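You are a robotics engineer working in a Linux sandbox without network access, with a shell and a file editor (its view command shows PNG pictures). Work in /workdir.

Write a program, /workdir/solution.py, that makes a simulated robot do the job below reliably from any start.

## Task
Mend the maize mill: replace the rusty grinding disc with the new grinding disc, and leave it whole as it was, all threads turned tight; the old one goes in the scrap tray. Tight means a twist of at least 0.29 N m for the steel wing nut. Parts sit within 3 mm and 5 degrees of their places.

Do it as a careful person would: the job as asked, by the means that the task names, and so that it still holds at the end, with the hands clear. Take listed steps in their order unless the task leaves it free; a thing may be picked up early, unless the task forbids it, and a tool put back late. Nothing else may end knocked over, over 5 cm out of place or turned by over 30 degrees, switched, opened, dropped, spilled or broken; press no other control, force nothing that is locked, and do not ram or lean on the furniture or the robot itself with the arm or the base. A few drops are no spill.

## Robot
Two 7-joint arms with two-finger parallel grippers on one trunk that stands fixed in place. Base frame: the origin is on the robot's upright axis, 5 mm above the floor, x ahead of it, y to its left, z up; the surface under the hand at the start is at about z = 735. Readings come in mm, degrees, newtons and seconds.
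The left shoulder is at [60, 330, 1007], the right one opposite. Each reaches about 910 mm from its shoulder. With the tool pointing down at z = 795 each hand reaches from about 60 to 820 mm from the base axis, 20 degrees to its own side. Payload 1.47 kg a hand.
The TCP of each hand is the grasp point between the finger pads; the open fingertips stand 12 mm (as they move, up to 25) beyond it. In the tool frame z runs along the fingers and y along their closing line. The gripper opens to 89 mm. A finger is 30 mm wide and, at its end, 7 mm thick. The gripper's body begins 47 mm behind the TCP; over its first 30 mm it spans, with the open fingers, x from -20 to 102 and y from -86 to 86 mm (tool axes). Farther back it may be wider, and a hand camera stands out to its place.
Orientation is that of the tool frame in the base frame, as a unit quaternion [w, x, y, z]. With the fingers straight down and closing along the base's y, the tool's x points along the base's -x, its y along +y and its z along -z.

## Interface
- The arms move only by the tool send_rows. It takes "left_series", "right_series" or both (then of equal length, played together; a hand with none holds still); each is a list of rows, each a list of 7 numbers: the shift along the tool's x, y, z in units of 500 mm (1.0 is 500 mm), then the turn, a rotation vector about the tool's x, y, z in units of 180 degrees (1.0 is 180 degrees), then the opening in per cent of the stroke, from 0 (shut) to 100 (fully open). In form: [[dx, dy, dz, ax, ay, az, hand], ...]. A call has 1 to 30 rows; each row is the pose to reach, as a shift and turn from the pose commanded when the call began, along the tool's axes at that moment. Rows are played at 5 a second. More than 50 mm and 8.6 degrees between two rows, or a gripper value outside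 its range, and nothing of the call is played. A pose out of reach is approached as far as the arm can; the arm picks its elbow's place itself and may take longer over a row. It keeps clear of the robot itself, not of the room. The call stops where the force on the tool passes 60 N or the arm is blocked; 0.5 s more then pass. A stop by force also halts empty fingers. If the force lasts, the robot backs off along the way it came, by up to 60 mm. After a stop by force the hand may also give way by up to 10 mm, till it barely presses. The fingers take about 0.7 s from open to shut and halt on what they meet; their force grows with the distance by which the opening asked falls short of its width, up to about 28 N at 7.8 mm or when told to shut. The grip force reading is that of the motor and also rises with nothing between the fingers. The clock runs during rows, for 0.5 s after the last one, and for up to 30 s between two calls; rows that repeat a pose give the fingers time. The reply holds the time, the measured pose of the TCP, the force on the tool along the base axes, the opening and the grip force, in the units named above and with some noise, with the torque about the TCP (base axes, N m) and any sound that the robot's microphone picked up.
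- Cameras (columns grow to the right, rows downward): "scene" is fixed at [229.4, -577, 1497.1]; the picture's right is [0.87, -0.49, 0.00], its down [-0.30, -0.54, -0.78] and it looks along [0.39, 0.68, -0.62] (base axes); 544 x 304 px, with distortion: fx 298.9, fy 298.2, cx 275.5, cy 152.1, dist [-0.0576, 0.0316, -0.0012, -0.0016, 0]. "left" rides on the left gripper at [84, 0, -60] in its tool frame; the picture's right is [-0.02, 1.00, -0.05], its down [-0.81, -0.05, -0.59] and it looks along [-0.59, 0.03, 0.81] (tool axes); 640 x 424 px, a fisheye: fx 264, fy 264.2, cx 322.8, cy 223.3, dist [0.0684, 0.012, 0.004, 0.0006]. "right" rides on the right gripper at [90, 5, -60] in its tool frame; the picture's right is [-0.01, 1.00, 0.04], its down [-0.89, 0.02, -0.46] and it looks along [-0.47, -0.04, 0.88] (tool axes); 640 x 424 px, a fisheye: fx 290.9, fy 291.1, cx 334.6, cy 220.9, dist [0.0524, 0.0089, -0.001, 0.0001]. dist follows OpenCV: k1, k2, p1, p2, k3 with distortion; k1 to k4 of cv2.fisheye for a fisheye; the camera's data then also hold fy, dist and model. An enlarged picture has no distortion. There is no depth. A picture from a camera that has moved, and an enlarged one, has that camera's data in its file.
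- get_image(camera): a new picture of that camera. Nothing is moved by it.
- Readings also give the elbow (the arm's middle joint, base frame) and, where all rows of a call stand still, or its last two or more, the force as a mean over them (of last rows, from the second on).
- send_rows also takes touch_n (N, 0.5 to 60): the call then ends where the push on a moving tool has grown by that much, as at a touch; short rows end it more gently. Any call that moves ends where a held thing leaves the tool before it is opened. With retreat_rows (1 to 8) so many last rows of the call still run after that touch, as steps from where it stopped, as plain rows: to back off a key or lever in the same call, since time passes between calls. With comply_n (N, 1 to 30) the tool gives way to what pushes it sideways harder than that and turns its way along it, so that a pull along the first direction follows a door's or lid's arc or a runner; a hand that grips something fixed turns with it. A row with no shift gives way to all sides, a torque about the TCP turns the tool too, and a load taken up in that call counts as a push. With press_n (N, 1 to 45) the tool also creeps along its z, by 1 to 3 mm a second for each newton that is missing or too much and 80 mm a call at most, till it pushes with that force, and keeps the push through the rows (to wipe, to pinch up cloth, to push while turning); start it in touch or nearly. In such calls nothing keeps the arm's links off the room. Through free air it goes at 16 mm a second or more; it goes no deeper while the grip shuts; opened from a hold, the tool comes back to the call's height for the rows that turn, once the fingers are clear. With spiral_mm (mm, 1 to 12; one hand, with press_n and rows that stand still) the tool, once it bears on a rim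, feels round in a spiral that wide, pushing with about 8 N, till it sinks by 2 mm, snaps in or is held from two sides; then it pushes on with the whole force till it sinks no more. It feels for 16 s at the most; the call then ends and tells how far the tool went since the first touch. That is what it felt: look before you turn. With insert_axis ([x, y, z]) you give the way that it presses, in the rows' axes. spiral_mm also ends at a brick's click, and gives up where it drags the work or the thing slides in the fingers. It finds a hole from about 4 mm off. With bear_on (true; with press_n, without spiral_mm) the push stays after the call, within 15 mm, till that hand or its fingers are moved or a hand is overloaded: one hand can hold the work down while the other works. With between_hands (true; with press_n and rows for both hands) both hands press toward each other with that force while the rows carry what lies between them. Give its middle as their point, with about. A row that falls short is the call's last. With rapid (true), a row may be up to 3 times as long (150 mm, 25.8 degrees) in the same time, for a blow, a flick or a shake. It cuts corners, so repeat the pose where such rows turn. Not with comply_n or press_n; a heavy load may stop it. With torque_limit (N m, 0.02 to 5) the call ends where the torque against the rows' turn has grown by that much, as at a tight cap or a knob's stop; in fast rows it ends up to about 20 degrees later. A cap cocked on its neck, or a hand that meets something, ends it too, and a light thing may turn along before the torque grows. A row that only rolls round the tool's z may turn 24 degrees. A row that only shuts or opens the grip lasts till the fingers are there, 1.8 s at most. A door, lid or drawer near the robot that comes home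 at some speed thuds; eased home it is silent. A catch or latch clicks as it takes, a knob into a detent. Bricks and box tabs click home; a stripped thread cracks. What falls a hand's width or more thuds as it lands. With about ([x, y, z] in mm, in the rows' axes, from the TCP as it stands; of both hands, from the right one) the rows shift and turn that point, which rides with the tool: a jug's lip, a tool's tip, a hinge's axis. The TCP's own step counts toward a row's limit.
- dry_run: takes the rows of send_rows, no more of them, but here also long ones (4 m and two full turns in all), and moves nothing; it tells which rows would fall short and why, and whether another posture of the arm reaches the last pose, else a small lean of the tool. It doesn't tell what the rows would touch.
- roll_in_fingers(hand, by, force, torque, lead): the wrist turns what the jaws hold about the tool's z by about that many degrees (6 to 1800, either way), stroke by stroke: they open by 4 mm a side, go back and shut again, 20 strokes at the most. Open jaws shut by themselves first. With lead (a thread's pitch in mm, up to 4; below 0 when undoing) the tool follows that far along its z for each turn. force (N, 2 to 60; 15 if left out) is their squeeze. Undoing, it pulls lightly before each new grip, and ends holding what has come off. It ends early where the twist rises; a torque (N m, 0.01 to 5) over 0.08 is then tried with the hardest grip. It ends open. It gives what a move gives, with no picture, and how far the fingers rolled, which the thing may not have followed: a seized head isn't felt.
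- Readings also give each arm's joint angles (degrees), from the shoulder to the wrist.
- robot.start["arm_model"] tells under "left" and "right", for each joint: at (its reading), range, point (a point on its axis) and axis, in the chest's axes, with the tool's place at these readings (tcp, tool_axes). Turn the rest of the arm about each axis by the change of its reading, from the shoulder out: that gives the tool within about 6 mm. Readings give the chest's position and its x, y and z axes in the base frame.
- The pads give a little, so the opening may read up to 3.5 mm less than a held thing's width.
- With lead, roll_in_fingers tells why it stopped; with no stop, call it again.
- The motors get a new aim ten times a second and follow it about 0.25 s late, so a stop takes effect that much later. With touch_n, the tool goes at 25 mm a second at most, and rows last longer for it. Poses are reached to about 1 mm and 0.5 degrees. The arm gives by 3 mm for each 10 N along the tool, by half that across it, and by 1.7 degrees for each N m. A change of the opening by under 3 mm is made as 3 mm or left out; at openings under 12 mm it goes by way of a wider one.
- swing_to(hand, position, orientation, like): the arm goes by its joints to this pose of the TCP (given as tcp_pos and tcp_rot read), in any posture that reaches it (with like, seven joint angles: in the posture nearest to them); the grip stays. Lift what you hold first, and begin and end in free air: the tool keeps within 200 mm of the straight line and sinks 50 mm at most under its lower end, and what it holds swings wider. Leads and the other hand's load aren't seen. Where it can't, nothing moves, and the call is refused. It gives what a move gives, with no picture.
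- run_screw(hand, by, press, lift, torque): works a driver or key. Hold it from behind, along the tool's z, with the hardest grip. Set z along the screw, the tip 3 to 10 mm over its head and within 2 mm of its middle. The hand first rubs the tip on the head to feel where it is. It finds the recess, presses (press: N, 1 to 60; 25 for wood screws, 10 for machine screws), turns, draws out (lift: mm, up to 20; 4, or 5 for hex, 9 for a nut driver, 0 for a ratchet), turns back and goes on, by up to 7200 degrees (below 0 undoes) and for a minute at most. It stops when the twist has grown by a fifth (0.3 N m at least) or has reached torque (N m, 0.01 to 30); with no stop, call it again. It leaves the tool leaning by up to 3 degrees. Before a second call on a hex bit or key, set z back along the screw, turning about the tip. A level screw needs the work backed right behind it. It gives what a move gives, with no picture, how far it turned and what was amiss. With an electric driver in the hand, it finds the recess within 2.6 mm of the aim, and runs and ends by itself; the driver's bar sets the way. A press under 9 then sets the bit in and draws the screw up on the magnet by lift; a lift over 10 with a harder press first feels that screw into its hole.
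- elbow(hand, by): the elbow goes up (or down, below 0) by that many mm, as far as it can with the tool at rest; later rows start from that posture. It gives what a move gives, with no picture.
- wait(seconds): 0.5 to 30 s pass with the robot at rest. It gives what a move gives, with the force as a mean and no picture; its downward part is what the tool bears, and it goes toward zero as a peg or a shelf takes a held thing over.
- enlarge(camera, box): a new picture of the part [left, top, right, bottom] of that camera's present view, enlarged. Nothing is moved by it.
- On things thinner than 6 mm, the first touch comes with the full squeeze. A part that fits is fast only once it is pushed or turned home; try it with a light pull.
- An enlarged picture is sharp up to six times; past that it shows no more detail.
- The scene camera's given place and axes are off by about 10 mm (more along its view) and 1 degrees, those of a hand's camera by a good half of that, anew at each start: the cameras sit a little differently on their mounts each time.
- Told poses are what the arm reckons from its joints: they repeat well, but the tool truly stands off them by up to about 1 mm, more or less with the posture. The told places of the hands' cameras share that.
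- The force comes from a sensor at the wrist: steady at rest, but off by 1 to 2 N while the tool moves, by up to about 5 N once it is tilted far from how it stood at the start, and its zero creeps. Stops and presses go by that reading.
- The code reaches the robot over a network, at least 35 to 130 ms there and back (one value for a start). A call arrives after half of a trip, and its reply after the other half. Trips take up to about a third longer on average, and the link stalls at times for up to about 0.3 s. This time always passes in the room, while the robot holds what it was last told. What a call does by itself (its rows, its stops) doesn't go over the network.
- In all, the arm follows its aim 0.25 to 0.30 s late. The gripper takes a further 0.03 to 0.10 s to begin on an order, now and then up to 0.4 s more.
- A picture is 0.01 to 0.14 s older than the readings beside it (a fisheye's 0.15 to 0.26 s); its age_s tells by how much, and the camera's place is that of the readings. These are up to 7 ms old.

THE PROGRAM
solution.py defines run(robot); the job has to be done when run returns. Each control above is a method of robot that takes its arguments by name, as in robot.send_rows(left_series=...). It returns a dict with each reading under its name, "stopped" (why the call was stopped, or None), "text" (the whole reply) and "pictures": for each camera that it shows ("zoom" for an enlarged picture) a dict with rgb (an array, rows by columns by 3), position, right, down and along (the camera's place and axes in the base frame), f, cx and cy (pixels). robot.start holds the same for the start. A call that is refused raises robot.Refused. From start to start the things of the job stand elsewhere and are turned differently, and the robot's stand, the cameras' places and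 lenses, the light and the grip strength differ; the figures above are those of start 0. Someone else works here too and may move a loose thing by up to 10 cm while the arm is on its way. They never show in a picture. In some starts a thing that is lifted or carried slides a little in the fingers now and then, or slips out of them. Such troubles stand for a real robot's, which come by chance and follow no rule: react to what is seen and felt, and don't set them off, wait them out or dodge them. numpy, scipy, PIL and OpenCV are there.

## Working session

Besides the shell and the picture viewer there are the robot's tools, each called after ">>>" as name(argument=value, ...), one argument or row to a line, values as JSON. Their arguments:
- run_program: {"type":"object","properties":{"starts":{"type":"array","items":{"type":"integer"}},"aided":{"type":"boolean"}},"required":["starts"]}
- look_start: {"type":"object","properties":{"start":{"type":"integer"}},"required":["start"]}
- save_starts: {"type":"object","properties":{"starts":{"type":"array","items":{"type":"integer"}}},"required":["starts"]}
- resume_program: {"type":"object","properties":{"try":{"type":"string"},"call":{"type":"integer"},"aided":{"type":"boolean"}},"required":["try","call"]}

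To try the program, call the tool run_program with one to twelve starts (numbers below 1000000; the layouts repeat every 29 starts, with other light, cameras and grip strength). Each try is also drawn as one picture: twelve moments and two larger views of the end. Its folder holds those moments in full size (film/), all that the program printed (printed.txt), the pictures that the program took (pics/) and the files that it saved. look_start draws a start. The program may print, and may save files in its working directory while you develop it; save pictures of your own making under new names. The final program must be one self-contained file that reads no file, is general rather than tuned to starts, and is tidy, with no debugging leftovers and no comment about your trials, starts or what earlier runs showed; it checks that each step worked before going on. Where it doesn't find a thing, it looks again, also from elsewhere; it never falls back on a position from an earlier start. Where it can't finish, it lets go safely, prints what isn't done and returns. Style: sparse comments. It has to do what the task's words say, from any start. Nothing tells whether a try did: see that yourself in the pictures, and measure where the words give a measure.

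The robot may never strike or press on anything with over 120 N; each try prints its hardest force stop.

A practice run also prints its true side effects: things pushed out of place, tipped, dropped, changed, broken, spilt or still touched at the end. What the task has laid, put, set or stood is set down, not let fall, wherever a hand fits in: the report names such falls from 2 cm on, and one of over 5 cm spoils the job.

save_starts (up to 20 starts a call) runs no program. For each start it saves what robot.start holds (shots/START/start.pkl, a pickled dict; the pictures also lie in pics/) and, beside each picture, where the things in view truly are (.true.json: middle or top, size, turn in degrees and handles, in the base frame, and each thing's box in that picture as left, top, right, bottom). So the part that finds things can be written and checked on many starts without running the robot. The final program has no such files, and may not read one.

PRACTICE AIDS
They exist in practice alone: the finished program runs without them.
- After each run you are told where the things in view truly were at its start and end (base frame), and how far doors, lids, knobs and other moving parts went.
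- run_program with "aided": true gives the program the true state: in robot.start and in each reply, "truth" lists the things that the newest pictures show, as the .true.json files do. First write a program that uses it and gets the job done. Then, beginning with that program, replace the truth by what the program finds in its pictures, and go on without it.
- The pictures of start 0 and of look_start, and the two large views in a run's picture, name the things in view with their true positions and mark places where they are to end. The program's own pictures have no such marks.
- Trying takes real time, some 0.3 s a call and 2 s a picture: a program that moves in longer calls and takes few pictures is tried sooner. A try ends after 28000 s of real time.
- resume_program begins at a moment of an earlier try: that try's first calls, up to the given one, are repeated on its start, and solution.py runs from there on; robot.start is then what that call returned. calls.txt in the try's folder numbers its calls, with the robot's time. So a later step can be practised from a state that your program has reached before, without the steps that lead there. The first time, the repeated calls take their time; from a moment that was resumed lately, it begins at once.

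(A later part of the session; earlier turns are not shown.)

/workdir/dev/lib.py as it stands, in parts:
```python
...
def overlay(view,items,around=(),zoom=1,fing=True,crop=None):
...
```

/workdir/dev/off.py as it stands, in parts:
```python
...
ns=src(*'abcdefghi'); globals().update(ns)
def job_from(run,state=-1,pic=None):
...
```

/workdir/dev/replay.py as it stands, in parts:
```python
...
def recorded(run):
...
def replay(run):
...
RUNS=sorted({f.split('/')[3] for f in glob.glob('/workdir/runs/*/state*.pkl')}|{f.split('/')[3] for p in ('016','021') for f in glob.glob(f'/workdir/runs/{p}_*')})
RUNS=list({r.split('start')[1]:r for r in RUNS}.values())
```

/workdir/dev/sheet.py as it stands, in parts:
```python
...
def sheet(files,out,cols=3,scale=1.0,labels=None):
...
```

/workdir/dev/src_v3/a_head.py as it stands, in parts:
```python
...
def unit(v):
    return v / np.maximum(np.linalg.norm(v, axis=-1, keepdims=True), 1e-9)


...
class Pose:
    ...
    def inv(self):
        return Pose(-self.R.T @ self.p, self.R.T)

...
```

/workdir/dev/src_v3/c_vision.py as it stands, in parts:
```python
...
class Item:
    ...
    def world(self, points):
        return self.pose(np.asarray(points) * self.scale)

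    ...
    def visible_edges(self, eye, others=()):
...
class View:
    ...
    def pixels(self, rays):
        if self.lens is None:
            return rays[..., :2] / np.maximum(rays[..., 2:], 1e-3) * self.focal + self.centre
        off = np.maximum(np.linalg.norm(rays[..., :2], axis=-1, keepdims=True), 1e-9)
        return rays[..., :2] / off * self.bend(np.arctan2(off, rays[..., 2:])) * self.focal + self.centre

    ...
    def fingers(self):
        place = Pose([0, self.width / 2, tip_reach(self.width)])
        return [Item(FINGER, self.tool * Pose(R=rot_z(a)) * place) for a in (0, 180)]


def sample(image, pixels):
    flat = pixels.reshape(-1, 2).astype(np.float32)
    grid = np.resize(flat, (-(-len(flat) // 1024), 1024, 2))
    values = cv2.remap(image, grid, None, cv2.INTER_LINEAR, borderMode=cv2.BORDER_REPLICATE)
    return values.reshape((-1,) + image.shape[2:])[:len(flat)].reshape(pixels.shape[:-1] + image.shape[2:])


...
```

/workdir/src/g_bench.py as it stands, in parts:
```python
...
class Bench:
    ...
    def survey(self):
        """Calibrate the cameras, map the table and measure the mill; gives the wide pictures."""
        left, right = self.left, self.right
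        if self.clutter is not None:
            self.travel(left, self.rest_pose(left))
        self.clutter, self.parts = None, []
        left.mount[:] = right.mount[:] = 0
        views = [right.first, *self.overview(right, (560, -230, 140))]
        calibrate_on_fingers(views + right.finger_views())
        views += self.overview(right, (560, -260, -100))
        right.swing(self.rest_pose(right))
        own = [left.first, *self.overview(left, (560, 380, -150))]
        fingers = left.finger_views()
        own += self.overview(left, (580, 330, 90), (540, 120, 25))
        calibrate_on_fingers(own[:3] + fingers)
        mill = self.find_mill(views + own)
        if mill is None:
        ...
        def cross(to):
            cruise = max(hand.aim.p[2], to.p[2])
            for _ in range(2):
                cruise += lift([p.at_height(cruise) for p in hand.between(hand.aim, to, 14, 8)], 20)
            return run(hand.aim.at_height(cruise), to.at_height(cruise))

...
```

>>> run_program(
  starts=[378,381,383,385,388,389,391,393,394,396,398,403],
)

```text
start 378: the program ran to its end; ended at 905 s after 417 calls; force stops 0; side effects: none; picture: runs/026_start378/film.png
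truly, at the start (base frame, mm): new grinding disc middle [534.0, 101.0, 758.0], turned -101.0 degrees; brass thrust cup middle [649.0, 14.0, 890.0], turned -88.0 degrees; mill bridge middle [649.0, 14.0, 916.0], turned -88.0 degrees; steel wing nut middle [581.0, 12.0, 922.0], turned 70.0 degrees; steel wing nut middle [717.0, 16.0, 920.0], turned -88.0 degrees; rusty grinding disc middle [649.0, 14.0, 870.0], turned -88.0 degrees; scrap top [529.0, -307.0, 752.0], turned -74.0 degrees
truly, at the end (base frame, mm): new grinding disc middle [534.0, 101.0, 758.0], turned -101.0 degrees; brass thrust cup middle [649.0, 14.0, 890.0], turned -88.0 degrees; mill bridge middle [649.0, 14.0, 916.0], turned -88.0 degrees; steel wing nut middle [581.0, 12.0, 922.0], turned 70.0 degrees; steel wing nut middle [717.0, 16.0, 920.0], turned -88.0 degrees; rusty grinding disc middle [649.0, 14.0, 870.0], turned -88.0 degrees; scrap top [529.0, -307.0, 752.0], turned -74.0 degrees
Trying again: the mill could not be measured.
Trying again: the mill could not be measured.
Trying again: the mill could not be measured.
Trying again: the mill could not be measured.
Trying again: the mill could not be measured.
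Trying again: the mill could not be measured.
Trying again: the mill could not be measured.
Giving up: the mill could not be measured.
Not done: replace the disc.

start 381: the program ran to its end; ended at 1224 s after 611 calls; force stops 0; side effects: none; picture: runs/026_start381/film.png
truly, at the start (base frame, mm): new grinding disc middle [485.0, 67.0, 752.0], turned 50.0 degrees; brass thrust cup middle [642.0, 91.0, 882.0], turned -84.0 degrees; mill bridge middle [642.0, 91.0, 907.0], turned -84.0 degrees; steel wing nut middle [576.0, 84.0, 911.0], turned -84.0 degrees; steel wing nut middle [709.0, 98.0, 913.0], turned -174.0 degrees; rusty grinding disc middle [642.0, 91.0, 862.0], turned -84.0 degrees; scrap top [700.0, -177.0, 745.0], turned -66.0 degrees
truly, at the end (base frame, mm): new grinding disc middle [643.0, 91.0, 862.0], turned 97.0 degrees; brass thrust cup middle [643.0, 91.0, 882.0], turned -83.0 degrees; mill bridge middle [642.0, 91.0, 907.0], turned -83.0 degrees; steel wing nut middle [576.0, 84.0, 911.0], turned -58.0 degrees; steel wing nut middle [709.0, 98.0, 911.0], turned -58.0 degrees; rusty grinding disc middle [702.0, -176.0, 756.0], turned -170.0 degrees; scrap top [701.0, -177.0, 745.0], turned -66.0 degrees
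The near wing nut is tight at 0.45 N m.
The far wing nut is tight at 0.48 N m.
The near wing nut is tight at 0.54 N m.
The mill is mended.

start 383: the program ran to its end; ended at 1284 s after 652 calls; force stops 0; side effects: none; picture: runs/026_start383/film.png
truly, at the start (base frame, mm): new grinding disc middle [394.0, 127.0, 759.0], turned 134.0 degrees; brass thrust cup middle [641.0, 69.0, 885.0], turned -85.0 degrees; mill bridge middle [641.0, 69.0, 910.0], turned -85.0 degrees; steel wing nut middle [576.0, 63.0, 915.0], turned 107.0 degrees; steel wing nut middle [706.0, 74.0, 914.0], turned -147.0 degrees; rusty grinding disc middle [641.0, 69.0, 866.0], turned -85.0 degrees; scrap top [651.0, -250.0, 753.0], turned -71.0 degrees
truly, at the end (base frame, mm): new grinding disc middle [641.0, 68.0, 866.0], turned -175.0 degrees; brass thrust cup middle [641.0, 69.0, 885.0], turned 116.0 degrees; mill bridge middle [641.0, 68.0, 910.0], turned -85.0 degrees; steel wing nut middle [576.0, 63.0, 913.0], turned -111.0 degrees; steel wing nut middle [706.0, 74.0, 913.0], turned -109.0 degrees; rusty grinding disc middle [654.0, -248.0, 763.0], turned 170.0 degrees; scrap top [651.0, -250.0, 753.0], turned -71.0 degrees
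Trying again: the brass cup slipped out of the fingers.
Trying again: the near wing nut has shifted in the fingers.
Trying again: the near wing nut is not seen where it was put.
The near wing nut is tight at 0.46 N m.
The far wing nut is tight at 0.53 N m.
The near wing nut is tight at 0.54 N m.
The mill is mended.

start 385: the program ran to its end; ended at 1160 s after 564 calls; force stops 0; side effects: none; picture: runs/026_start385/film.png
truly, at the start (base frame, mm): new grinding disc middle [805.0, 92.0, 748.0], turned 180.0 degrees; brass thrust cup middle [638.0, 103.0, 887.0], turned -96.0 degrees; mill bridge middle [638.0, 103.0, 914.0], turned -96.0 degrees; steel wing nut middle [567.0, 111.0, 918.0], turned -96.0 degrees; steel wing nut middle [709.0, 96.0, 918.0], turned -96.0 degrees; rusty grinding disc middle [638.0, 103.0, 866.0], turned -96.0 degrees; scrap top [744.0, -160.0, 740.0], turned -59.0 degrees
truly, at the end (base frame, mm): new grinding disc middle [638.0, 104.0, 866.0], turned 174.0 degrees; brass thrust cup middle [637.0, 103.0, 887.0], turned -96.0 degrees; mill bridge middle [639.0, 103.0, 914.0], turned -96.0 degrees; steel wing nut middle [567.0, 111.0, 918.0], turned -149.0 degrees; steel wing nut middle [709.0, 96.0, 918.0], turned -117.0 degrees; rusty grinding disc middle [746.0, -160.0, 752.0], turned -150.0 degrees; scrap top [744.0, -160.0, 740.0], turned -59.0 degrees
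The near wing nut is tight at 0.51 N m.
The far wing nut is tight at 0.46 N m.
The near wing nut is tight at 0.56 N m.
The mill is mended.

start 388: the program ran to its end; ended at 1050 s after 581 calls; force stops 0; side effects: none; picture: runs/026_start388/film.png
truly, at the start (base frame, mm): new grinding disc middle [457.0, 132.0, 752.0], turned 114.0 degrees; brass thrust cup middle [644.0, 135.0, 884.0], turned -93.0 degrees; mill bridge middle [644.0, 135.0, 910.0], turned -93.0 degrees; steel wing nut middle [576.0, 139.0, 914.0], turned -93.0 degrees; steel wing nut middle [712.0, 132.0, 914.0], turned -93.0 degrees; rusty grinding disc middle [644.0, 135.0, 864.0], turned -93.0 degrees; scrap top [698.0, -193.0, 745.0], turned -91.0 degrees
truly, at the end (base frame, mm): new grinding disc middle [645.0, 135.0, 864.0], turned -3.0 degrees; brass thrust cup middle [645.0, 135.0, 884.0], turned -93.0 degrees; mill bridge middle [645.0, 135.0, 910.0], turned -93.0 degrees; steel wing nut middle [576.0, 139.0, 914.0], turned -154.0 degrees; steel wing nut middle [712.0, 132.0, 914.0], turned -157.0 degrees; rusty grinding disc middle [699.0, -191.0, 756.0], turned -165.0 degrees; scrap top [698.0, -193.0, 745.0], turned -91.0 degrees
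Trying again: the near wing nut has shifted in the fingers.
Trying again: the near wing nut is not seen where it was put.
The near wing nut is tight at 0.49 N m.
The far wing nut is tight at 0.47 N m.
The near wing nut is tight at 0.48 N m.
The mill is mended.

start 389: the program ran to its end; ended at 987 s after 531 calls; force stops 0; side effects: none; picture: runs/026_start389/film.png
truly, at the start (base frame, mm): new grinding disc middle [517.0, 254.0, 748.0], turned 21.0 degrees; brass thrust cup middle [598.0, 86.0, 882.0], turned -89.0 degrees; mill bridge middle [598.0, 86.0, 908.0], turned -89.0 degrees; steel wing nut middle [530.0, 85.0, 912.0], turned 29.0 degrees; steel wing nut middle [667.0, 88.0, 913.0], turned -69.0 degrees; rusty grinding disc middle [598.0, 86.0, 862.0], turned -89.0 degrees; scrap top [577.0, -237.0, 741.0], turned -108.0 degrees
truly, at the end (base frame, mm): new grinding disc middle [598.0, 86.0, 862.0], turned 1.0 degrees; brass thrust cup middle [599.0, 86.0, 882.0], turned -88.0 degrees; mill bridge middle [599.0, 86.0, 908.0], turned -88.0 degrees; steel wing nut middle [530.0, 85.0, 912.0], turned -114.0 degrees; steel wing nut middle [667.0, 88.0, 912.0], turned -119.0 degrees; rusty grinding disc middle [578.0, -236.0, 752.0], turned -119.0 degrees; scrap top [577.0, -237.0, 741.0], turned -108.0 degrees; green plastic beaker middle [400.0, -459.0, 785.0], turned -164.0 degrees
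The near wing nut is tight at 0.45 N m.
The far wing nut is tight at 0.50 N m.
The near wing nut is tight at 0.47 N m.
The mill is mended.

start 391: the program ran to its end; ended at 936 s after 527 calls; force stops 0; side effects: none; picture: runs/026_start391/film.png
truly, at the start (base frame, mm): new grinding disc middle [479.0, 101.0, 741.0], turned -168.0 degrees; brass thrust cup middle [627.0, 108.0, 866.0], turned -96.0 degrees; mill bridge middle [627.0, 108.0, 890.0], turned -96.0 degrees; steel wing nut middle [563.0, 114.0, 895.0], turned 138.0 degrees; steel wing nut middle [691.0, 101.0, 896.0], turned -160.0 degrees; rusty grinding disc middle [627.0, 108.0, 847.0], turned -96.0 degrees; scrap top [618.0, -183.0, 735.0], turned -119.0 degrees
truly, at the end (base frame, mm): new grinding disc middle [627.0, 108.0, 847.0], turned -6.0 degrees; brass thrust cup middle [627.0, 108.0, 866.0], turned -97.0 degrees; mill bridge middle [628.0, 107.0, 890.0], turned -96.0 degrees; steel wing nut middle [563.0, 114.0, 894.0], turned -25.0 degrees; steel wing nut middle [691.0, 101.0, 894.0], turned -28.0 degrees; rusty grinding disc middle [618.0, -182.0, 746.0], turned -165.0 degrees; scrap top [618.0, -183.0, 735.0], turned -119.0 degrees
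The near wing nut is tight at 0.47 N m.
The far wing nut is tight at 0.52 N m.
The near wing nut is tight at 0.47 N m.
The mill is mended.

start 393: the program ran to its end; ended at 918 s after 510 calls; force stops 0; side effects: none; picture: runs/026_start393/film.png
truly, at the start (base frame, mm): new grinding disc middle [781.0, 27.0, 742.0], turned -115.0 degrees; brass thrust cup middle [619.0, 127.0, 867.0], turned -86.0 degrees; mill bridge middle [619.0, 127.0, 892.0], turned -86.0 degrees; steel wing nut middle [555.0, 122.0, 895.0], turned -86.0 degrees; steel wing nut middle [684.0, 131.0, 895.0], turned -86.0 degrees; rusty grinding disc middle [619.0, 127.0, 848.0], turned -86.0 degrees; scrap top [593.0, -161.0, 735.0], turned -64.0 degrees; scrap tray middle [593.0, -161.0, 745.0], turned -64.0 degrees
truly, at the end (base frame, mm): new grinding disc middle [620.0, 127.0, 848.0], turned -87.0 degrees; brass thrust cup middle [620.0, 127.0, 867.0], turned -86.0 degrees; mill bridge middle [620.0, 126.0, 892.0], turned -86.0 degrees; steel wing nut middle [555.0, 122.0, 895.0], turned -39.0 degrees; steel wing nut middle [684.0, 131.0, 895.0], turned -39.0 degrees; rusty grinding disc middle [593.0, -162.0, 746.0], turned -170.0 degrees; scrap top [593.0, -161.0, 735.0], turned -64.0 degrees; jar of honey middle [476.0, 478.0, 784.0], turned 177.0 degrees
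The near wing nut is tight at 0.48 N m.
The far wing nut is tight at 0.48 N m.
The near wing nut is tight at 0.46 N m.
The mill is mended.

start 394: the program ran to its end; ended at 926 s after 507 calls; force stops 0; side effects: none; picture: runs/026_start394/film.png
truly, at the start (base frame, mm): new grinding disc middle [460.0, 32.0, 757.0], turned -150.0 degrees; brass thrust cup middle [595.0, 167.0, 886.0], turned -83.0 degrees; mill bridge middle [595.0, 167.0, 912.0], turned -83.0 degrees; steel wing nut middle [529.0, 159.0, 915.0], turned -83.0 degrees; steel wing nut middle [662.0, 175.0, 916.0], turned 41.0 degrees; rusty grinding disc middle [595.0, 167.0, 867.0], turned -83.0 degrees; scrap top [499.0, -147.0, 750.0], turned -60.0 degrees
truly, at the end (base frame, mm): new grinding disc middle [595.0, 167.0, 867.0], turned -83.0 degrees; brass thrust cup middle [596.0, 167.0, 886.0], turned -83.0 degrees; mill bridge middle [595.0, 168.0, 912.0], turned -83.0 degrees; steel wing nut middle [529.0, 159.0, 915.0], turned 5.0 degrees; steel wing nut middle [662.0, 175.0, 915.0], turned -53.0 degrees; rusty grinding disc middle [501.0, -147.0, 761.0], turned -150.0 degrees; scrap top [499.0, -147.0, 750.0], turned -60.0 degrees
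The near wing nut is tight at 0.50 N m.
The far wing nut is tight at 0.45 N m.
The near wing nut is tight at 0.51 N m.
The mill is mended.

start 396: the program ran to its end; ended at 904 s after 473 calls; force stops 0; side effects: none; picture: runs/026_start396/film.png
truly, at the start (base frame, mm): new grinding disc middle [639.0, 356.0, 747.0], turned 21.0 degrees; brass thrust cup middle [627.0, 44.0, 874.0], turned -89.0 degrees; mill bridge middle [627.0, 44.0, 899.0], turned -89.0 degrees; steel wing nut middle [561.0, 43.0, 905.0], turned 116.0 degrees; steel wing nut middle [692.0, 45.0, 905.0], turned 147.0 degrees; rusty grinding disc middle [627.0, 44.0, 855.0], turned -89.0 degrees; scrap top [704.0, -237.0, 740.0], turned -85.0 degrees
truly, at the end (base frame, mm): new grinding disc middle [627.0, 44.0, 855.0], turned 1.0 degrees; brass thrust cup middle [627.0, 44.0, 874.0], turned -89.0 degrees; mill bridge middle [627.0, 44.0, 899.0], turned -89.0 degrees; steel wing nut middle [561.0, 43.0, 903.0], turned -27.0 degrees; steel wing nut middle [555.0, -104.0, 746.0], turned 58.0 degrees; rusty grinding disc middle [705.0, -236.0, 751.0], turned -130.0 degrees; scrap top [704.0, -237.0, 740.0], turned -85.0 degrees; jar of honey middle [564.0, -452.0, 789.0], turned -18.0 degrees
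The near wing nut is tight at 0.48 N m.
Trying again: the far wing nut is not where it was.
Trying again: the fingers met something on their way to the far wing nut.
Trying again: the fingers met something on their way to the far wing nut.
Trying again: the fingers met something on their way to the far wing nut.
Trying again: the fingers met something on their way to the far wing nut.
Trying again: the fingers met something on their way to the far wing nut.
Trying again: the fingers met something on their way to the far wing nut.
Giving up: the fingers met something on their way to the far wing nut.
Not done: screw on the far wing nut; go over the near wing nut again.

start 398: the program ran to its end; ended at 1141 s after 571 calls; force stops 0; side effects: none; picture: runs/026_start398/film.png
truly, at the start (base frame, mm): new grinding disc middle [551.0, 257.0, 755.0], turned -24.0 degrees; brass thrust cup middle [629.0, 75.0, 891.0], turned -85.0 degrees; mill bridge middle [629.0, 75.0, 918.0], turned -85.0 degrees; steel wing nut middle [559.0, 69.0, 921.0], turned -85.0 degrees; steel wing nut middle [699.0, 80.0, 923.0], turned -81.0 degrees; rusty grinding disc middle [629.0, 75.0, 870.0], turned -85.0 degrees; scrap top [524.0, -185.0, 747.0], turned -95.0 degrees; scrap tray middle [524.0, -185.0, 757.0], turned -95.0 degrees
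truly, at the end (base frame, mm): new grinding disc middle [630.0, 75.0, 870.0], turned -84.0 degrees; brass thrust cup middle [630.0, 75.0, 891.0], turned -85.0 degrees; mill bridge middle [630.0, 75.0, 918.0], turned -85.0 degrees; steel wing nut middle [559.0, 69.0, 921.0], turned -65.0 degrees; steel wing nut middle [699.0, 80.0, 921.0], turned -35.0 degrees; rusty grinding disc middle [527.0, -184.0, 759.0], turned -110.0 degrees; scrap top [524.0, -185.0, 747.0], turned -95.0 degrees; press pillar middle [484.0, -458.0, 789.0], turned -68.0 degrees; blue plastic beaker middle [467.0, 402.0, 791.0], turned -88.0 degrees; jar of honey middle [568.0, 485.0, 796.0], turned -161.0 degrees
The near wing nut is tight at 0.48 N m.
The far wing nut is tight at 0.50 N m.
The near wing nut is tight at 0.49 N m.
The mill is mended.

start 403: the program ran to its end; ended at 1016 s after 549 calls; force stops 0; side effects: none; picture: runs/026_start403/film.png
truly, at the start (base frame, mm): new grinding disc middle [495.0, 218.0, 749.0], turned 162.0 degrees; brass thrust cup middle [618.0, 130.0, 876.0], turned -93.0 degrees; mill bridge middle [618.0, 130.0, 901.0], turned -93.0 degrees; steel wing nut middle [553.0, 134.0, 905.0], turned -93.0 degrees; steel wing nut middle [683.0, 126.0, 905.0], turned 39.0 degrees; rusty grinding disc middle [618.0, 130.0, 857.0], turned -93.0 degrees; scrap top [636.0, -190.0, 743.0], turned -96.0 degrees
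truly, at the end (base frame, mm): new grinding disc middle [618.0, 130.0, 857.0], turned 87.0 degrees; brass thrust cup middle [618.0, 130.0, 876.0], turned -123.0 degrees; mill bridge middle [619.0, 130.0, 901.0], turned -93.0 degrees; steel wing nut middle [553.0, 134.0, 904.0], turned -99.0 degrees; steel wing nut middle [683.0, 126.0, 904.0], turned -102.0 degrees; rusty grinding disc middle [638.0, -188.0, 753.0], turned -110.0 degrees; scrap top [636.0, -190.0, 743.0], turned -96.0 degrees; toilet roll middle [484.0, 424.0, 786.0], turned -20.0 degrees
Trying again: the bridge slipped out of the fingers.
Trying again: the brass cup slipped out of the fingers.
The near wing nut is tight at 0.49 N m.
The far wing nut is tight at 0.55 N m.
The near wing nut is tight at 0.49 N m.
The mill is mended.
```

View /workdir/runs/026_start378/film.png

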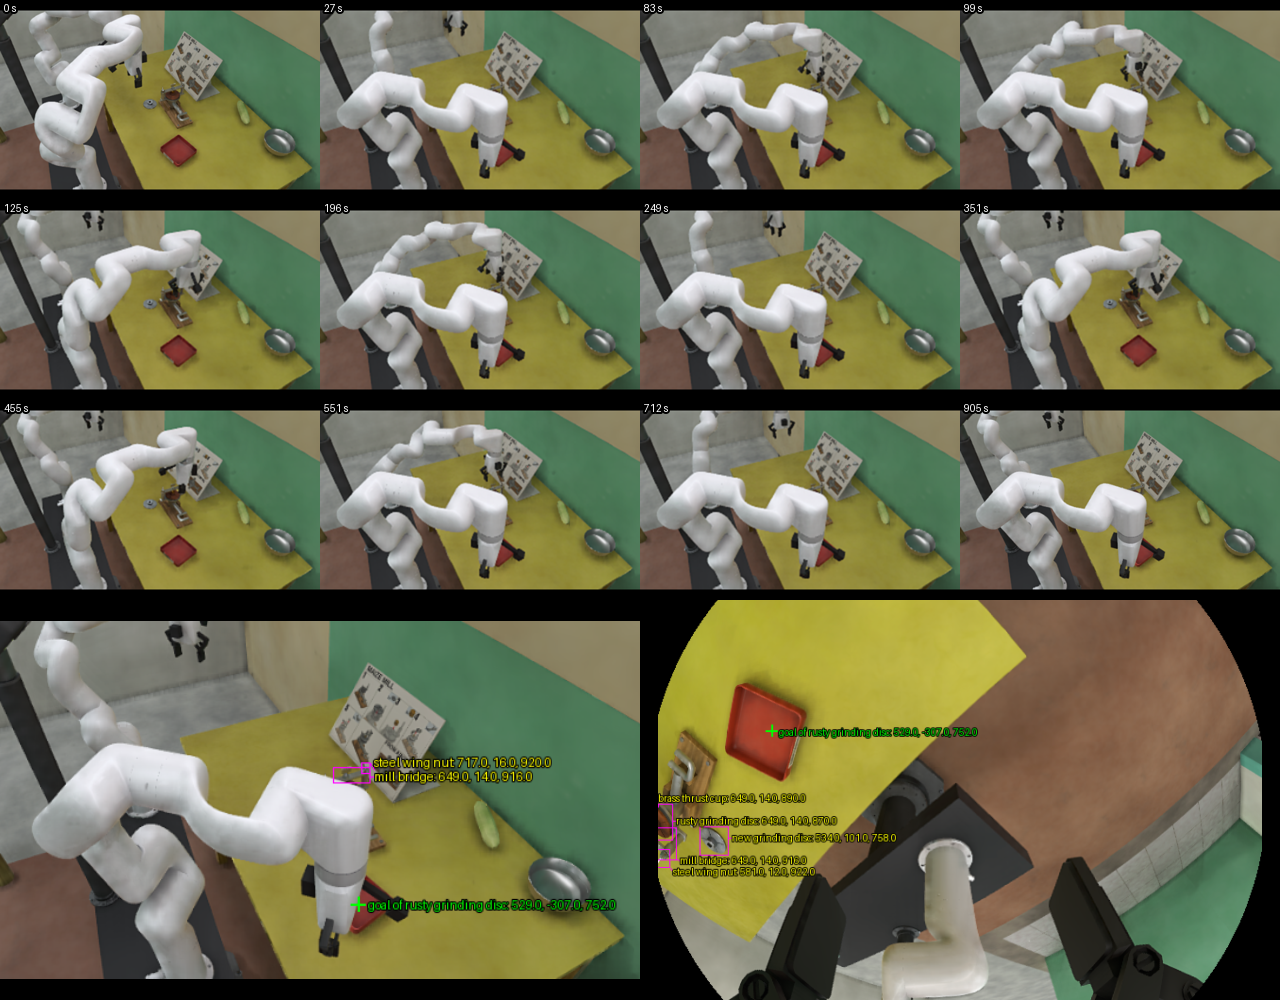

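```bash
cd /workdir && ls runs/026_start378/pics | grep png | head -70 | tr '\n' ' '; echo; head -60 runs/026_start378/calls.txt | cut -c1-150; cat dev/t21.py; cat dev/lib.py dev/sheet.py
```

```text
000_left.png 000_right.png 000_scene.png 003_right.png 005_zoom.png 008_zoom.png 010_zoom.png 014_right.png 020_left.png 022_zoom.png 024_zoom.png 027_zoom.png 031_left.png 034_left.png 044_zoom.png 045_left.png 049_zoom.png 050_left.png 053_zoom.png 055_left.png 059_zoom.png 060_left.png 068_right.png 070_zoom.png 072_zoom.png 075_zoom.png 079_right.png 085_left.png 087_zoom.png 089_zoom.png 091_zoom.png 095_left.png 098_left.png 107_zoom.png 108_left.png 111_zoom.png 112_left.png 116_zoom.png 117_left.png 120_zoom.png 121_left.png 127_right.png 129_zoom.png 131_zoom.png 133_zoom.png 137_right.png 142_left.png 144_zoom.png 147_zoom.png 149_zoom.png 152_left.png 155_left.png 163_zoom.png 164_left.png 168_zoom.png 169_left.png 172_zoom.png 173_left.png 176_zoom.png 177_left.png 184_right.png 186_zoom.png 188_zoom.png 190_zoom.png 194_right.png 199_left.png 201_zoom.png 203_zoom.png 205_zoom.png 209_left.png 
1 1.9 s swing_to
2 2.9 s send_rows
3 3.0 s get_image
4 4.7 s send_rows
5 4.8 s enlarge
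6 6.3 s send_rows
7 6.4 s enlarge
8 7.9 s send_rows
9 8.0 s enlarge
10 13.9 s swing_to
11 15.0 s send_rows
12 15.1 s get_image
13 17.9 s swing_to
14 18.9 s send_rows
15 20.9 s swing_to
16 22.0 s send_rows
17 22.1 s get_image
18 23.8 s send_rows
19 23.9 s enlarge
20 25.4 s send_rows
21 25.5 s enlarge
22 26.9 s send_rows
23 27.1 s enlarge
24 32.6 s swing_to
25 33.6 s send_rows
26 33.7 s get_image
27 35.8 s swing_to
28 36.9 s send_rows
29 37.0 s get_image
30 70.5 s send_rows
31 73.1 s send_rows
32 75.8 s send_rows
33 76.7 s send_rows
34 82.8 s send_rows
35 84.0 s send_rows
36 84.1 s enlarge
37 84.3 s get_image
38 87.7 s send_rows
39 89.0 s send_rows
40 89.1 s enlarge
41 89.2 s get_image
42 92.7 s send_rows
43 94.0 s send_rows
44 94.1 s enlarge
45 94.2 s get_image
46 97.9 s send_rows
47 99.1 s send_rows
48 99.2 s enlarge
49 99.4 s get_image
50 105.9 s send_rows
51 107.2 s elbow
52 108.3 s send_rows
53 111.8 s swing_to
54 112.9 s send_rows
55 113.0 s get_image
56 114.7 s send_rows
57 114.8 s enlarge
58 116.4 s send_rows
59 116.5 s enlarge
60 118.0 s send_rows
from replay import *
def go(run):
    try: j,T=replay(run)
    except Exception as e: return run+' skip '+repr(e)
    c=vec(*T['mill bridge']['centre'][:2]); out=[run]; fm=j.find_mill; M=[]; t0=time.time()
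    def find(V):
        s=TableMap(V,j.table).spots(105,42,(62,72),14); d=[np.hypot(*(p-c)) for p in s]
        m=fm(V); M.append(m); out.append('spot #%d %2.0f'%(np.argmin(d),min(d))); out.append('coarse %.2f err %4.1f'%(m.score,np.hypot(*(m.pose.p[:2]-c))) if m else 'none'); return m
    j.find_mill=find
    try:
        V=j.survey(); out.append('fine %.2f err %.1f'%(j.mill.score or M[-1].score,np.hypot(*(j.mill.pose.p[:2]-c))))
        t=find_tray(V,j.table,range(128,166,4)); out.append('tray %.2f err %.0f size %.0f'%(t.score,np.hypot(*(t.pose.p-T['scrap']['top'])[:2]),t.scale*150) if t else 'NO TRAY')
    except (Trouble,StopIteration) as e: out.append(repr(e))
    return ' '.join(out)+' %.0fs'%(time.time()-t0)
if __name__=='__main__':
    cv2.setNumThreads(1)
    for s in Pool(2).imap(go,[r for r in RUNS if len(sys.argv)<2 or re.search(sys.argv[1],r)]): print(s,flush=True)
import sys,glob,pickle,cv2,numpy as np
sys.path.insert(0,'/workdir/dev')
from sheet import sheet
np.set_printoptions(suppress=True, precision=2, linewidth=200)
def load(f):
    d=pickle.load(open(f,'rb')); d['rgb']=cv2.imdecode(d['rgb'],1); d['name']=f.split('/')[-1][:-4]; return d
def loadall(run,pat='*'):
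    return [load(f) for f in sorted(glob.glob(f'/workdir/runs/{run}*/v???_{pat}.pkl'))]
def show(ds,cols=3,scale=1,out='/workdir/dev/s.jpg'):
    sheet([d['rgb'][...,::-1] for d in ds],out,cols,scale,[d['name'] for d in ds])
def src(*names):
    ns={}
    for n in names:
        f=glob.glob(f'/workdir/src/{n}_*.py')[0]; exec(compile(open(f).read(),f,'exec'),ns)
    return ns
def overlay(view,items,around=(),zoom=1,fing=True,crop=None):
    im=cv2.resize(view.rgb[...,::-1],None,fx=zoom,fy=zoom,interpolation=cv2.INTER_CUBIC); F=view.fingers()
    cols=[(0,255,0),(255,0,255),(0,0,255),(255,255,0),(255,0,0),(0,255,255)]
    for k,it in enumerate(list(items)+(F if fing else [])):
        p,_=it.visible_edges(view.camera.p,[*items,*around,*F])
        for u in (view.project(p)+.5)*zoom-.5:
            if np.abs(u).max()<5000: cv2.circle(im,(int(u[0]*16),int(u[1]*16)),10,cols[k%6],-1,cv2.LINE_AA,4)
    if crop is not None:
        u=(view.project(np.array(crop[0],float))+.5)*zoom; im=cv2.getRectSubPix(im,(crop[1],crop[1]),(float(round(u[0]))+.5,float(round(u[1]))+.5))
    return im
import sys,cv2,numpy as np
def sheet(files,out,cols=3,scale=1.0,labels=None):
    ims=[cv2.imread(f) if isinstance(f,str) else f for f in files]
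    h=max(i.shape[0] for i in ims);w=max(i.shape[1] for i in ims)
    rows=(len(ims)+cols-1)//cols
    S=np.zeros((rows*h,cols*w,3),np.uint8)
    for k,i in enumerate(ims):
        i=i.copy()
        lab=labels[k] if labels else (files[k][-28:] if isinstance(files[k],str) else str(k))
        cv2.putText(i,lab,(3,14),0,0.45,(0,255,0),1)
        S[k//cols*h:k//cols*h+i.shape[0],k%cols*w:k%cols*w+i.shape[1]]=i
    if scale!=1:S=cv2.resize(S,None,fx=scale,fy=scale,interpolation=cv2.INTER_AREA if scale<1 else cv2.INTER_CUBIC)
    cv2.imwrite(out,S)
if __name__=='__main__':
    sheet(sys.argv[4:],sys.argv[1],int(sys.argv[2]),float(sys.argv[3]))
```

>>> save_starts(
  starts=[378,381,383,385,388,389,391,393,394,396,398,403],
)

```text
shots/378: start.pkl, pics/000_scene.true.json, pics/000_right.true.json, pics/000_left.true.json
shots/381: start.pkl, pics/000_scene.true.json, pics/000_right.true.json, pics/000_left.true.json
shots/383: start.pkl, pics/000_scene.true.json, pics/000_right.true.json, pics/000_left.true.json
shots/385: start.pkl, pics/000_scene.true.json, pics/000_right.true.json, pics/000_left.true.json
shots/388: start.pkl, pics/000_scene.true.json, pics/000_right.true.json, pics/000_left.true.json
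shots/389: start.pkl, pics/000_scene.true.json, pics/000_right.true.json, pics/000_left.true.json
shots/391: start.pkl, pics/000_scene.true.json, pics/000_right.true.json, pics/000_left.true.json
shots/393: start.pkl, pics/000_scene.true.json, pics/000_right.true.json, pics/000_left.true.json
shots/394: start.pkl, pics/000_scene.true.json, pics/000_right.true.json, pics/000_left.true.json
shots/396: start.pkl, pics/000_scene.true.json, pics/000_right.true.json, pics/000_left.true.json
shots/398: start.pkl, pics/000_scene.true.json, pics/000_right.true.json, pics/000_left.true.json
shots/403: start.pkl, pics/000_scene.true.json, pics/000_right.true.json, pics/000_left.true.json
```

```bash
cd /workdir/dev && cat replay.py
```

```text
from off import *
import os,time,re
from multiprocessing import Pool
def recorded(run):
    if os.path.exists(f'/workdir/runs/{run}/log.txt'):
        s=pickle.load(open(sorted(glob.glob(f'/workdir/runs/{run}/state*.pkl'))[0],'rb'))['start']
        j=Job(types.SimpleNamespace(start=s,Refused=Exception)); P=[load(f) for f in sorted(glob.glob(f'/workdir/runs/{run}/v*.pkl'))[:21]]
        truth=[t for p in P[:19] for t in p['truth'] or []]
    else:
        j=raw_job(run); P=[raw_pic(f) for f in sorted(glob.glob(f'/workdir/runs/{run}/pics/*.png'))[3:24]]
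        for k,p in enumerate(P): p['width']={1:10,2:45,6:10,7:45}.get(k,STROKE)
        truth=[t for f in glob.glob(f'/workdir/shots/{run.split("start")[1]}/pics/*.true.json') for t in json.load(open(f))['things']]
    return j,P,{t['name']:t for t in truth}
def replay(run):
    j,P,T=recorded(run); it=iter(P)
    def nxt(h):
        p=next(it); h.width=p['width']; return h.view(p)
    for h in (j.left,j.right):
        h.swing=h.move=lambda *a,**k: True
        h.look=h.zoom=lambda *a,h=h: nxt(h)
    j.travel=lambda *a: None
    def feel(h): j.table=T['new grinding disc']['foot_top_z'][0]+.5
    j.feel_table=feel
    return j,T
RUNS=sorted({f.split('/')[3] for f in glob.glob('/workdir/runs/*/state*.pkl')}|{f.split('/')[3] for p in ('016','021') for f in glob.glob(f'/workdir/runs/{p}_*')})
RUNS=list({r.split('start')[1]:r for r in RUNS}.values())
```

```bash
cd /workdir/dev && sed -i "s/for p in ('016','021')/for p in ('016','021','026','027','028','029')/" replay.py && python t21.py '^026'
```

```text
026_start378 spot #0 13 coarse 0.34 err  2.8 Trouble('the mill could not be measured') 74s
026_start381 spot #0 10 coarse 0.43 err  3.7 fine 0.56 err 0.8 tray 0.88 err 6 size 144 20s
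026_start383 spot #1 14 coarse 0.48 err  1.8 fine 0.62 err 0.1 tray 0.93 err 4 size 132 19s
026_start385 spot #0  5 coarse 0.51 err  1.0 fine 0.53 err 0.2 tray 0.92 err 8 size 148 19s
026_start388 spot #1  7 coarse 0.49 err  1.6 fine 0.54 err 1.5 tray 0.91 err 10 size 148 20s
026_start389 spot #1  7 coarse 0.51 err  2.2 fine 0.61 err 0.8 tray 0.93 err 6 size 140 22s
026_start391 spot #0 13 coarse 0.42 err  2.2 fine 0.59 err 0.3 tray 0.92 err 3 size 132 23s
026_start393 spot #0  5 coarse 0.56 err  2.5 fine 0.63 err 0.5 tray 0.93 err 5 size 140 23s
026_start394 spot #7 20 coarse 0.52 err  1.4 fine 0.59 err 0.8 tray 0.96 err 6 size 136 23s
026_start396 spot #1 17 coarse 0.55 err  0.6 fine 0.63 err 0.3 tray 0.95 err 7 size 144 22s
026_start398 spot #1  9 coarse 0.50 err  2.1 fine 0.61 err 1.1 tray 0.89 err 9 size 144 23s
026_start403 spot #1 11 coarse 0.41 err  4.0 fine 0.59 err 0.8 tray 0.93 err 7 size 128 21s
```

```bash
cd /workdir/dev && cat > t32.py <<'E'
from replay import *
run='026_start378'
j,T=replay(run); V=[]
for h in (j.left,):
    f=h.view
    def v(p,f=f): r=f(p); V.append(r); return r
    h.view=v
cf=ns['calibrate_on_fingers']
def c(vs): cf(vs); print('finger mount',vs[0].mount)
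ns['calibrate_on_fingers']=c
try: j.survey()
except Trouble as e: print(e)
m=j.mill; print(m.pose.p,m.pose.yaw,m.scale,m.score,j.left.mount,T['mill bridge'])
sheet([cv2.resize(overlay(v,[m]),(640,int(640*v.size[1]/v.size[0]))) for v in [V[2],V[3],V[6],V[8],V[10],V[12]]],'s.jpg',3,.8,list('abcdef'))
E
python t32.py
```

```text
finger mount [-6.    6.41  8.91 -0.15 -0.43  0.96]
finger mount [12.95 -8.01 13.86  0.7   0.2   0.21]
the mill could not be measured
[649.92  14.67 748.4 ] -1.9657348269329085 0.9589300760334809 0.2019973262347688 [ 9.83 -7.05 14.35  0.24  0.5   0.66] {'name': 'mill bridge', 'centre': [649.0, 14.0, 916.0], 'size': [24.0, 160.0, 57.0], 'yaw': -88.0, 'tilt': 0, 'foot_top_z': [887.0, 945.0], 'box': [213, 298, 251, 374]}
```

View /workdir/dev/s.jpg

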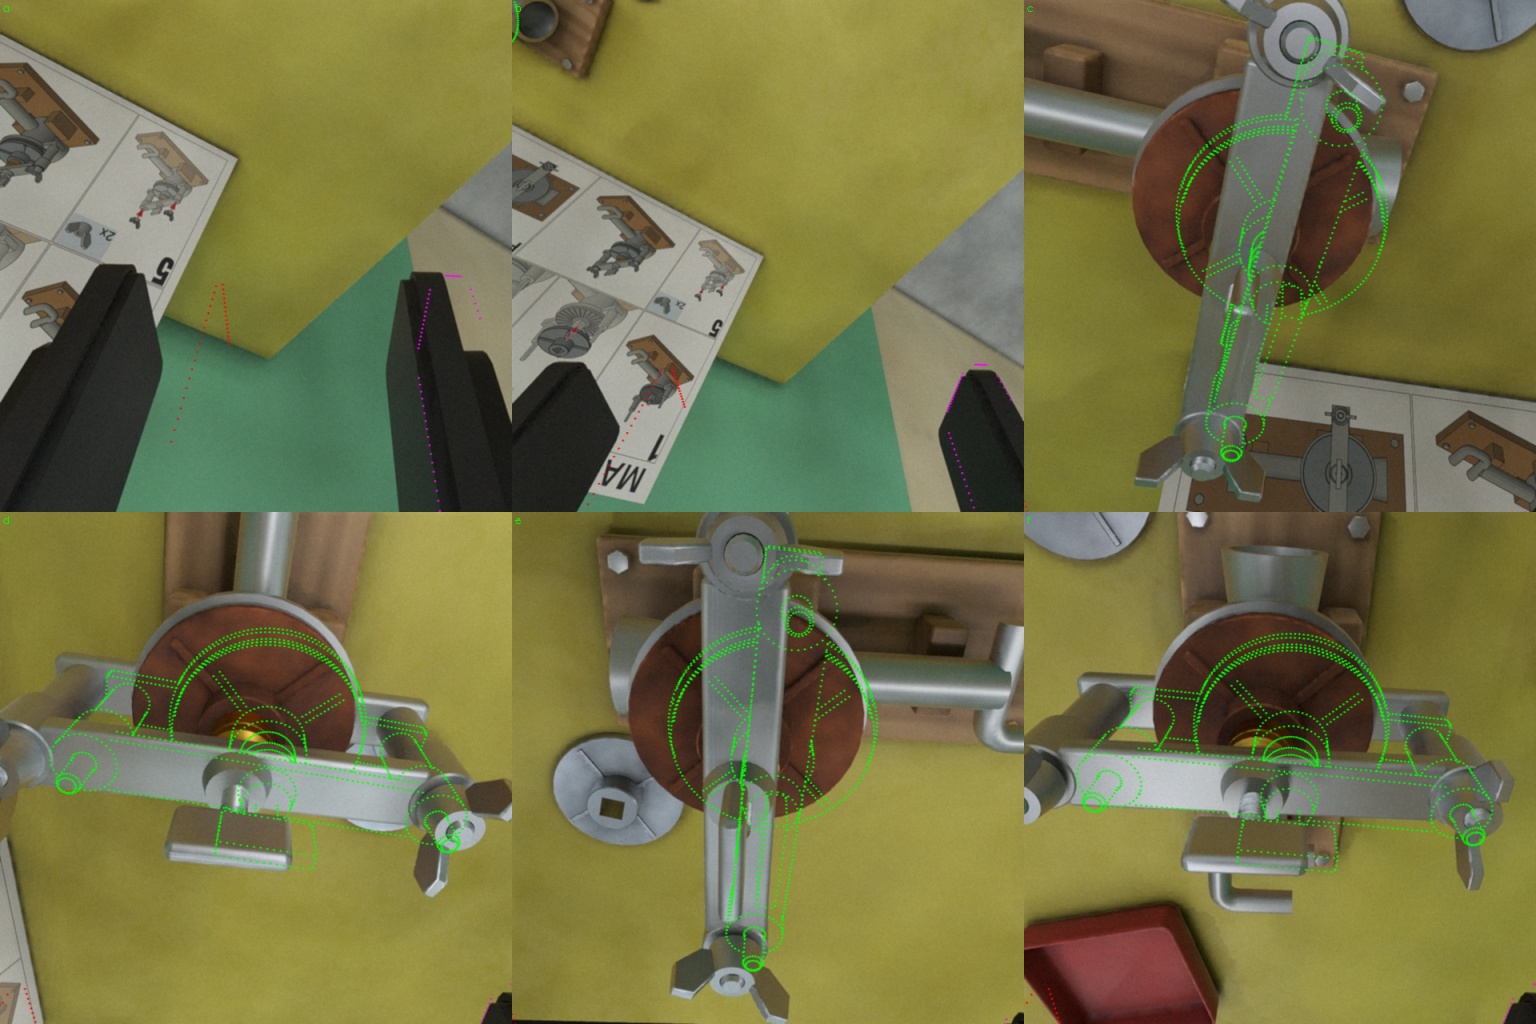

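```bash
cd /workdir/dev && cat > t33.py <<'E'
from replay import *
run='026_start378'
j,P,T=recorded(run)
h=j.left
def vw(k):
    h.width=P[k]['width']; return h.view(P[k])
views=[h.first,vw(5),vw(9),vw(6),vw(7),vw(8)]
shifts = np.mgrid[-30:31:2, -30:31:2, -30:31:2].reshape(3, -1).T.astype(float)
C=[]
for view in views:
    grey = np.log(cv2.GaussianBlur(view.rgb.max(2).astype(np.float32), (0, 0), 3).clip(25, 110))
    camera = view.camera; contrast=np.zeros(len(shifts)); n=0
    for finger in view.fingers():
        points, tangents = finger.visible_edges(camera.p); n+=len(points)
        out = unit(np.cross(tangents, points - camera.p))
        out *= np.sign(np.sum(out * (points - finger.world([0, 4, -20])), 1))[:, None]
        for side in (-1, 1):
            rays = camera.inv()(points + 1.5 * side * out) - (shifts @ view.tool.R.T @ camera.R)[:, None]
            contrast += side * sample(grey, view.pixels(rays)).sum(1)
    C.append(contrast); print(n,shifts[contrast.argmax()],contrast.max())
c=sum(C)
for k in np.argsort(-c)[:10]: print(shifts[k],c[k])
print((h.first.tool.inv()*h.first.told).p)
sheet([cv2.resize(overlay(v,[]),(640,int(640*v.size[1]/v.size[0]))) for v in views],'s.jpg',3,.8,list('abcdef'))
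E
python t33.py
```

```text
95 [-8.  4. 28.] 64.18408203125
95 [-8.  4. 28.] 65.65325164794922
95 [-6.  2. 28.] 59.96891784667969
95 [-2.  2. 24.] 107.76192474365234
95 [-8.  2. 28.] 63.30481719970703
95 [-6.  2. 28.] 63.76904296875
[-6.  2. 28.] 418.1211700439453
[-4.  2. 28.] 384.8445129394531
[-8.  2. 28.] 380.77669525146484
[-4.  2. 26.] 370.5010070800781
[-2.  2. 26.] 359.2557067871094
[-10.   2.  28.] 351.2560806274414
[-6.  2. 26.] 350.7937927246094
[-2.  2. 28.] 332.79846954345703
[-12.   2.  28.] 319.556396484375
[ 0.  2. 28.] 311.5743865966797
[ 83.3   6.  -56.9]
```

View /workdir/dev/s.jpg

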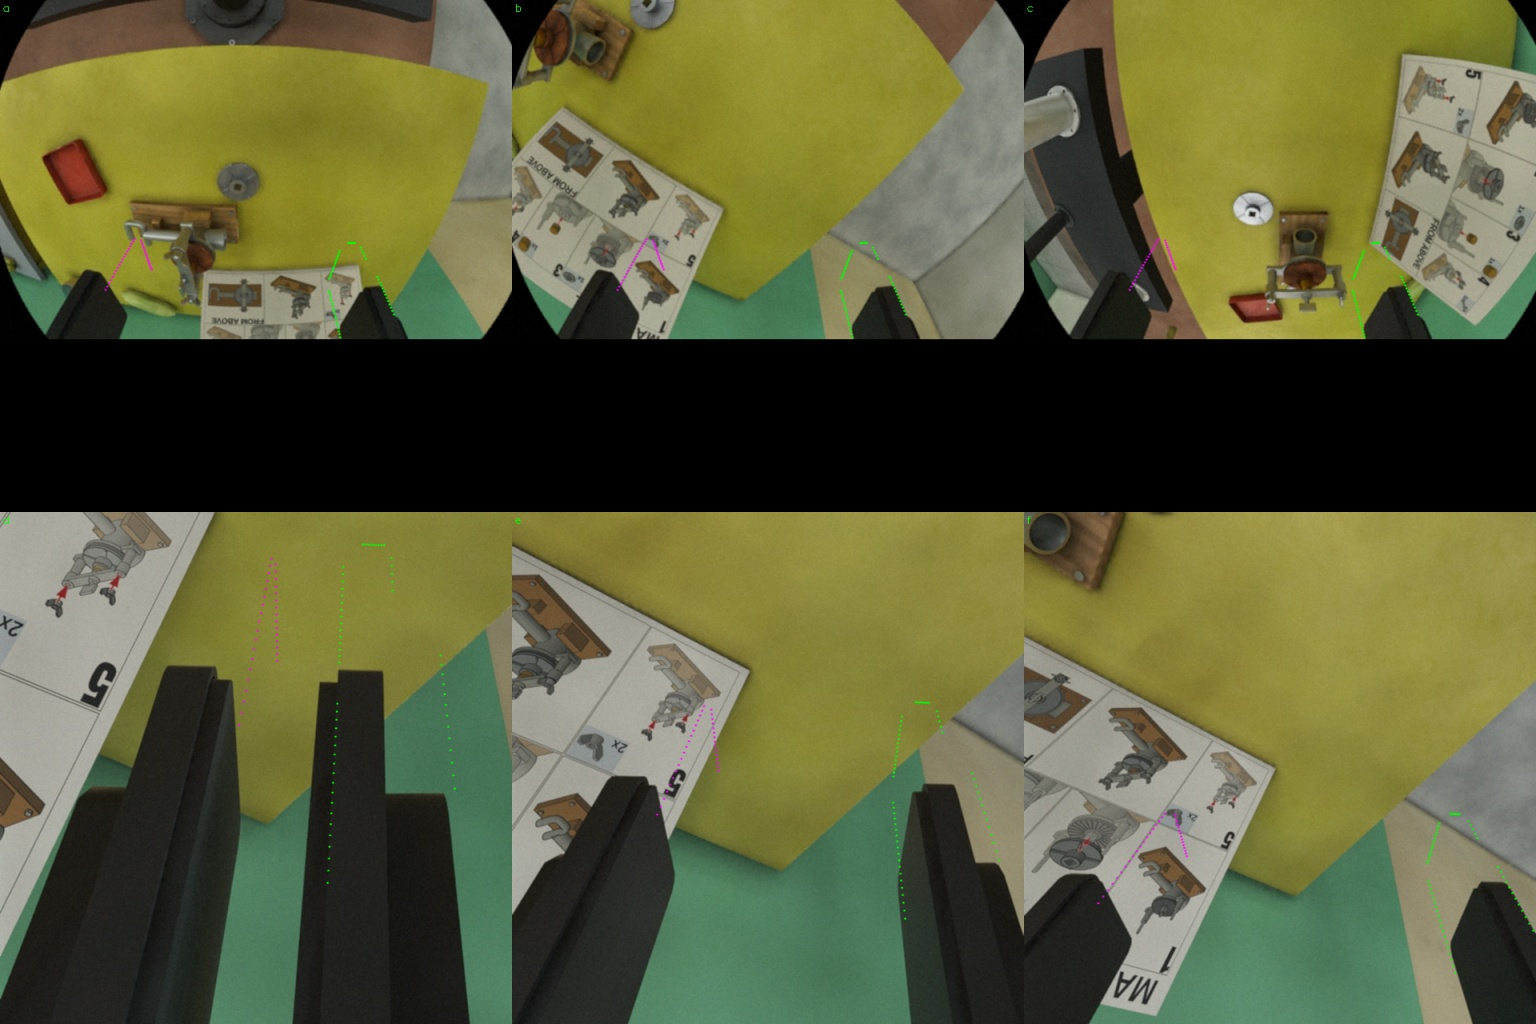

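```bash
cd /workdir/dev && cat > t34.py <<'E'
from replay import *
M=[]
for run in RUNS:
    fs=sorted(glob.glob(f'/workdir/runs/{run}/state*.pkl'))
    if not fs: continue
    j=job_from(run,0)
    for h in (j.left,j.right):
        R=(h.first.tool.inv()*h.first.told).R
        M.append(np.r_[h.mount,h.mount[:3]@R])
M=np.array(M); print(len(M))
for X in (M[::2],M[1::2]):
    print('std',X.std(0)); print('mean',X.mean(0)); print('max',np.abs(X).max(0))
E
python t34.py
```

```text
Traceback (most recent call last):
  File "/workdir/dev/t34.py", line 6, in <module>
    j=job_from(run,0)
  File "/workdir/dev/off.py", line 7, in job_from
    j=Job(types.SimpleNamespace(start=s0['start'],Refused=Exception))
  File "/workdir/src/g_bench.py", line 12, in __init__
    self.left, self.right = Hand(robot, 'left'), Hand(robot, 'right')
                            ~~~~^^^^^^^^^^^^^^^
  File "/workdir/src/f_hand.py", line 110, in __init__
    super().__init__(robot, side)
    ~~~~~~~~~~~~~~~~^^^^^^^^^^^^^
  File "/workdir/src/b_arm.py", line 42, in __init__
    self.shoulder = vec(*robot.start['arm_model'][side]['point'][0]) + robot.start['chest position']
                         ~~~~~~~~~~~^^^^^^^^^^^^^
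TypeError: 'NoneType' object is not subscriptable
```

```bash
cd /workdir/dev && sed -i 's/    j=job_from(run,0)/    try: j=job_from(run,0)\n    except Exception: continue/' t34.py && python t34.py
```

```text
104
std [4.18 3.99 6.41 0.36 0.42 0.37 3.92 3.49 6.86]
mean [ 0.63 -0.4   0.72 -0.02 -0.18 -0.09 -0.32 -0.87  0.27]
max [11.87 10.79 15.77  0.86  1.13  0.8  10.66  8.75 14.95]
std [3.84 3.16 5.45 0.36 0.26 0.4  3.15 3.17 5.88]
mean [ 0.27  0.4   1.95 -0.18 -0.14  0.03  0.39 -1.21  1.53]
max [ 9.47  6.47 14.17  0.88  0.75  0.89  6.32  8.71 15.68]
```

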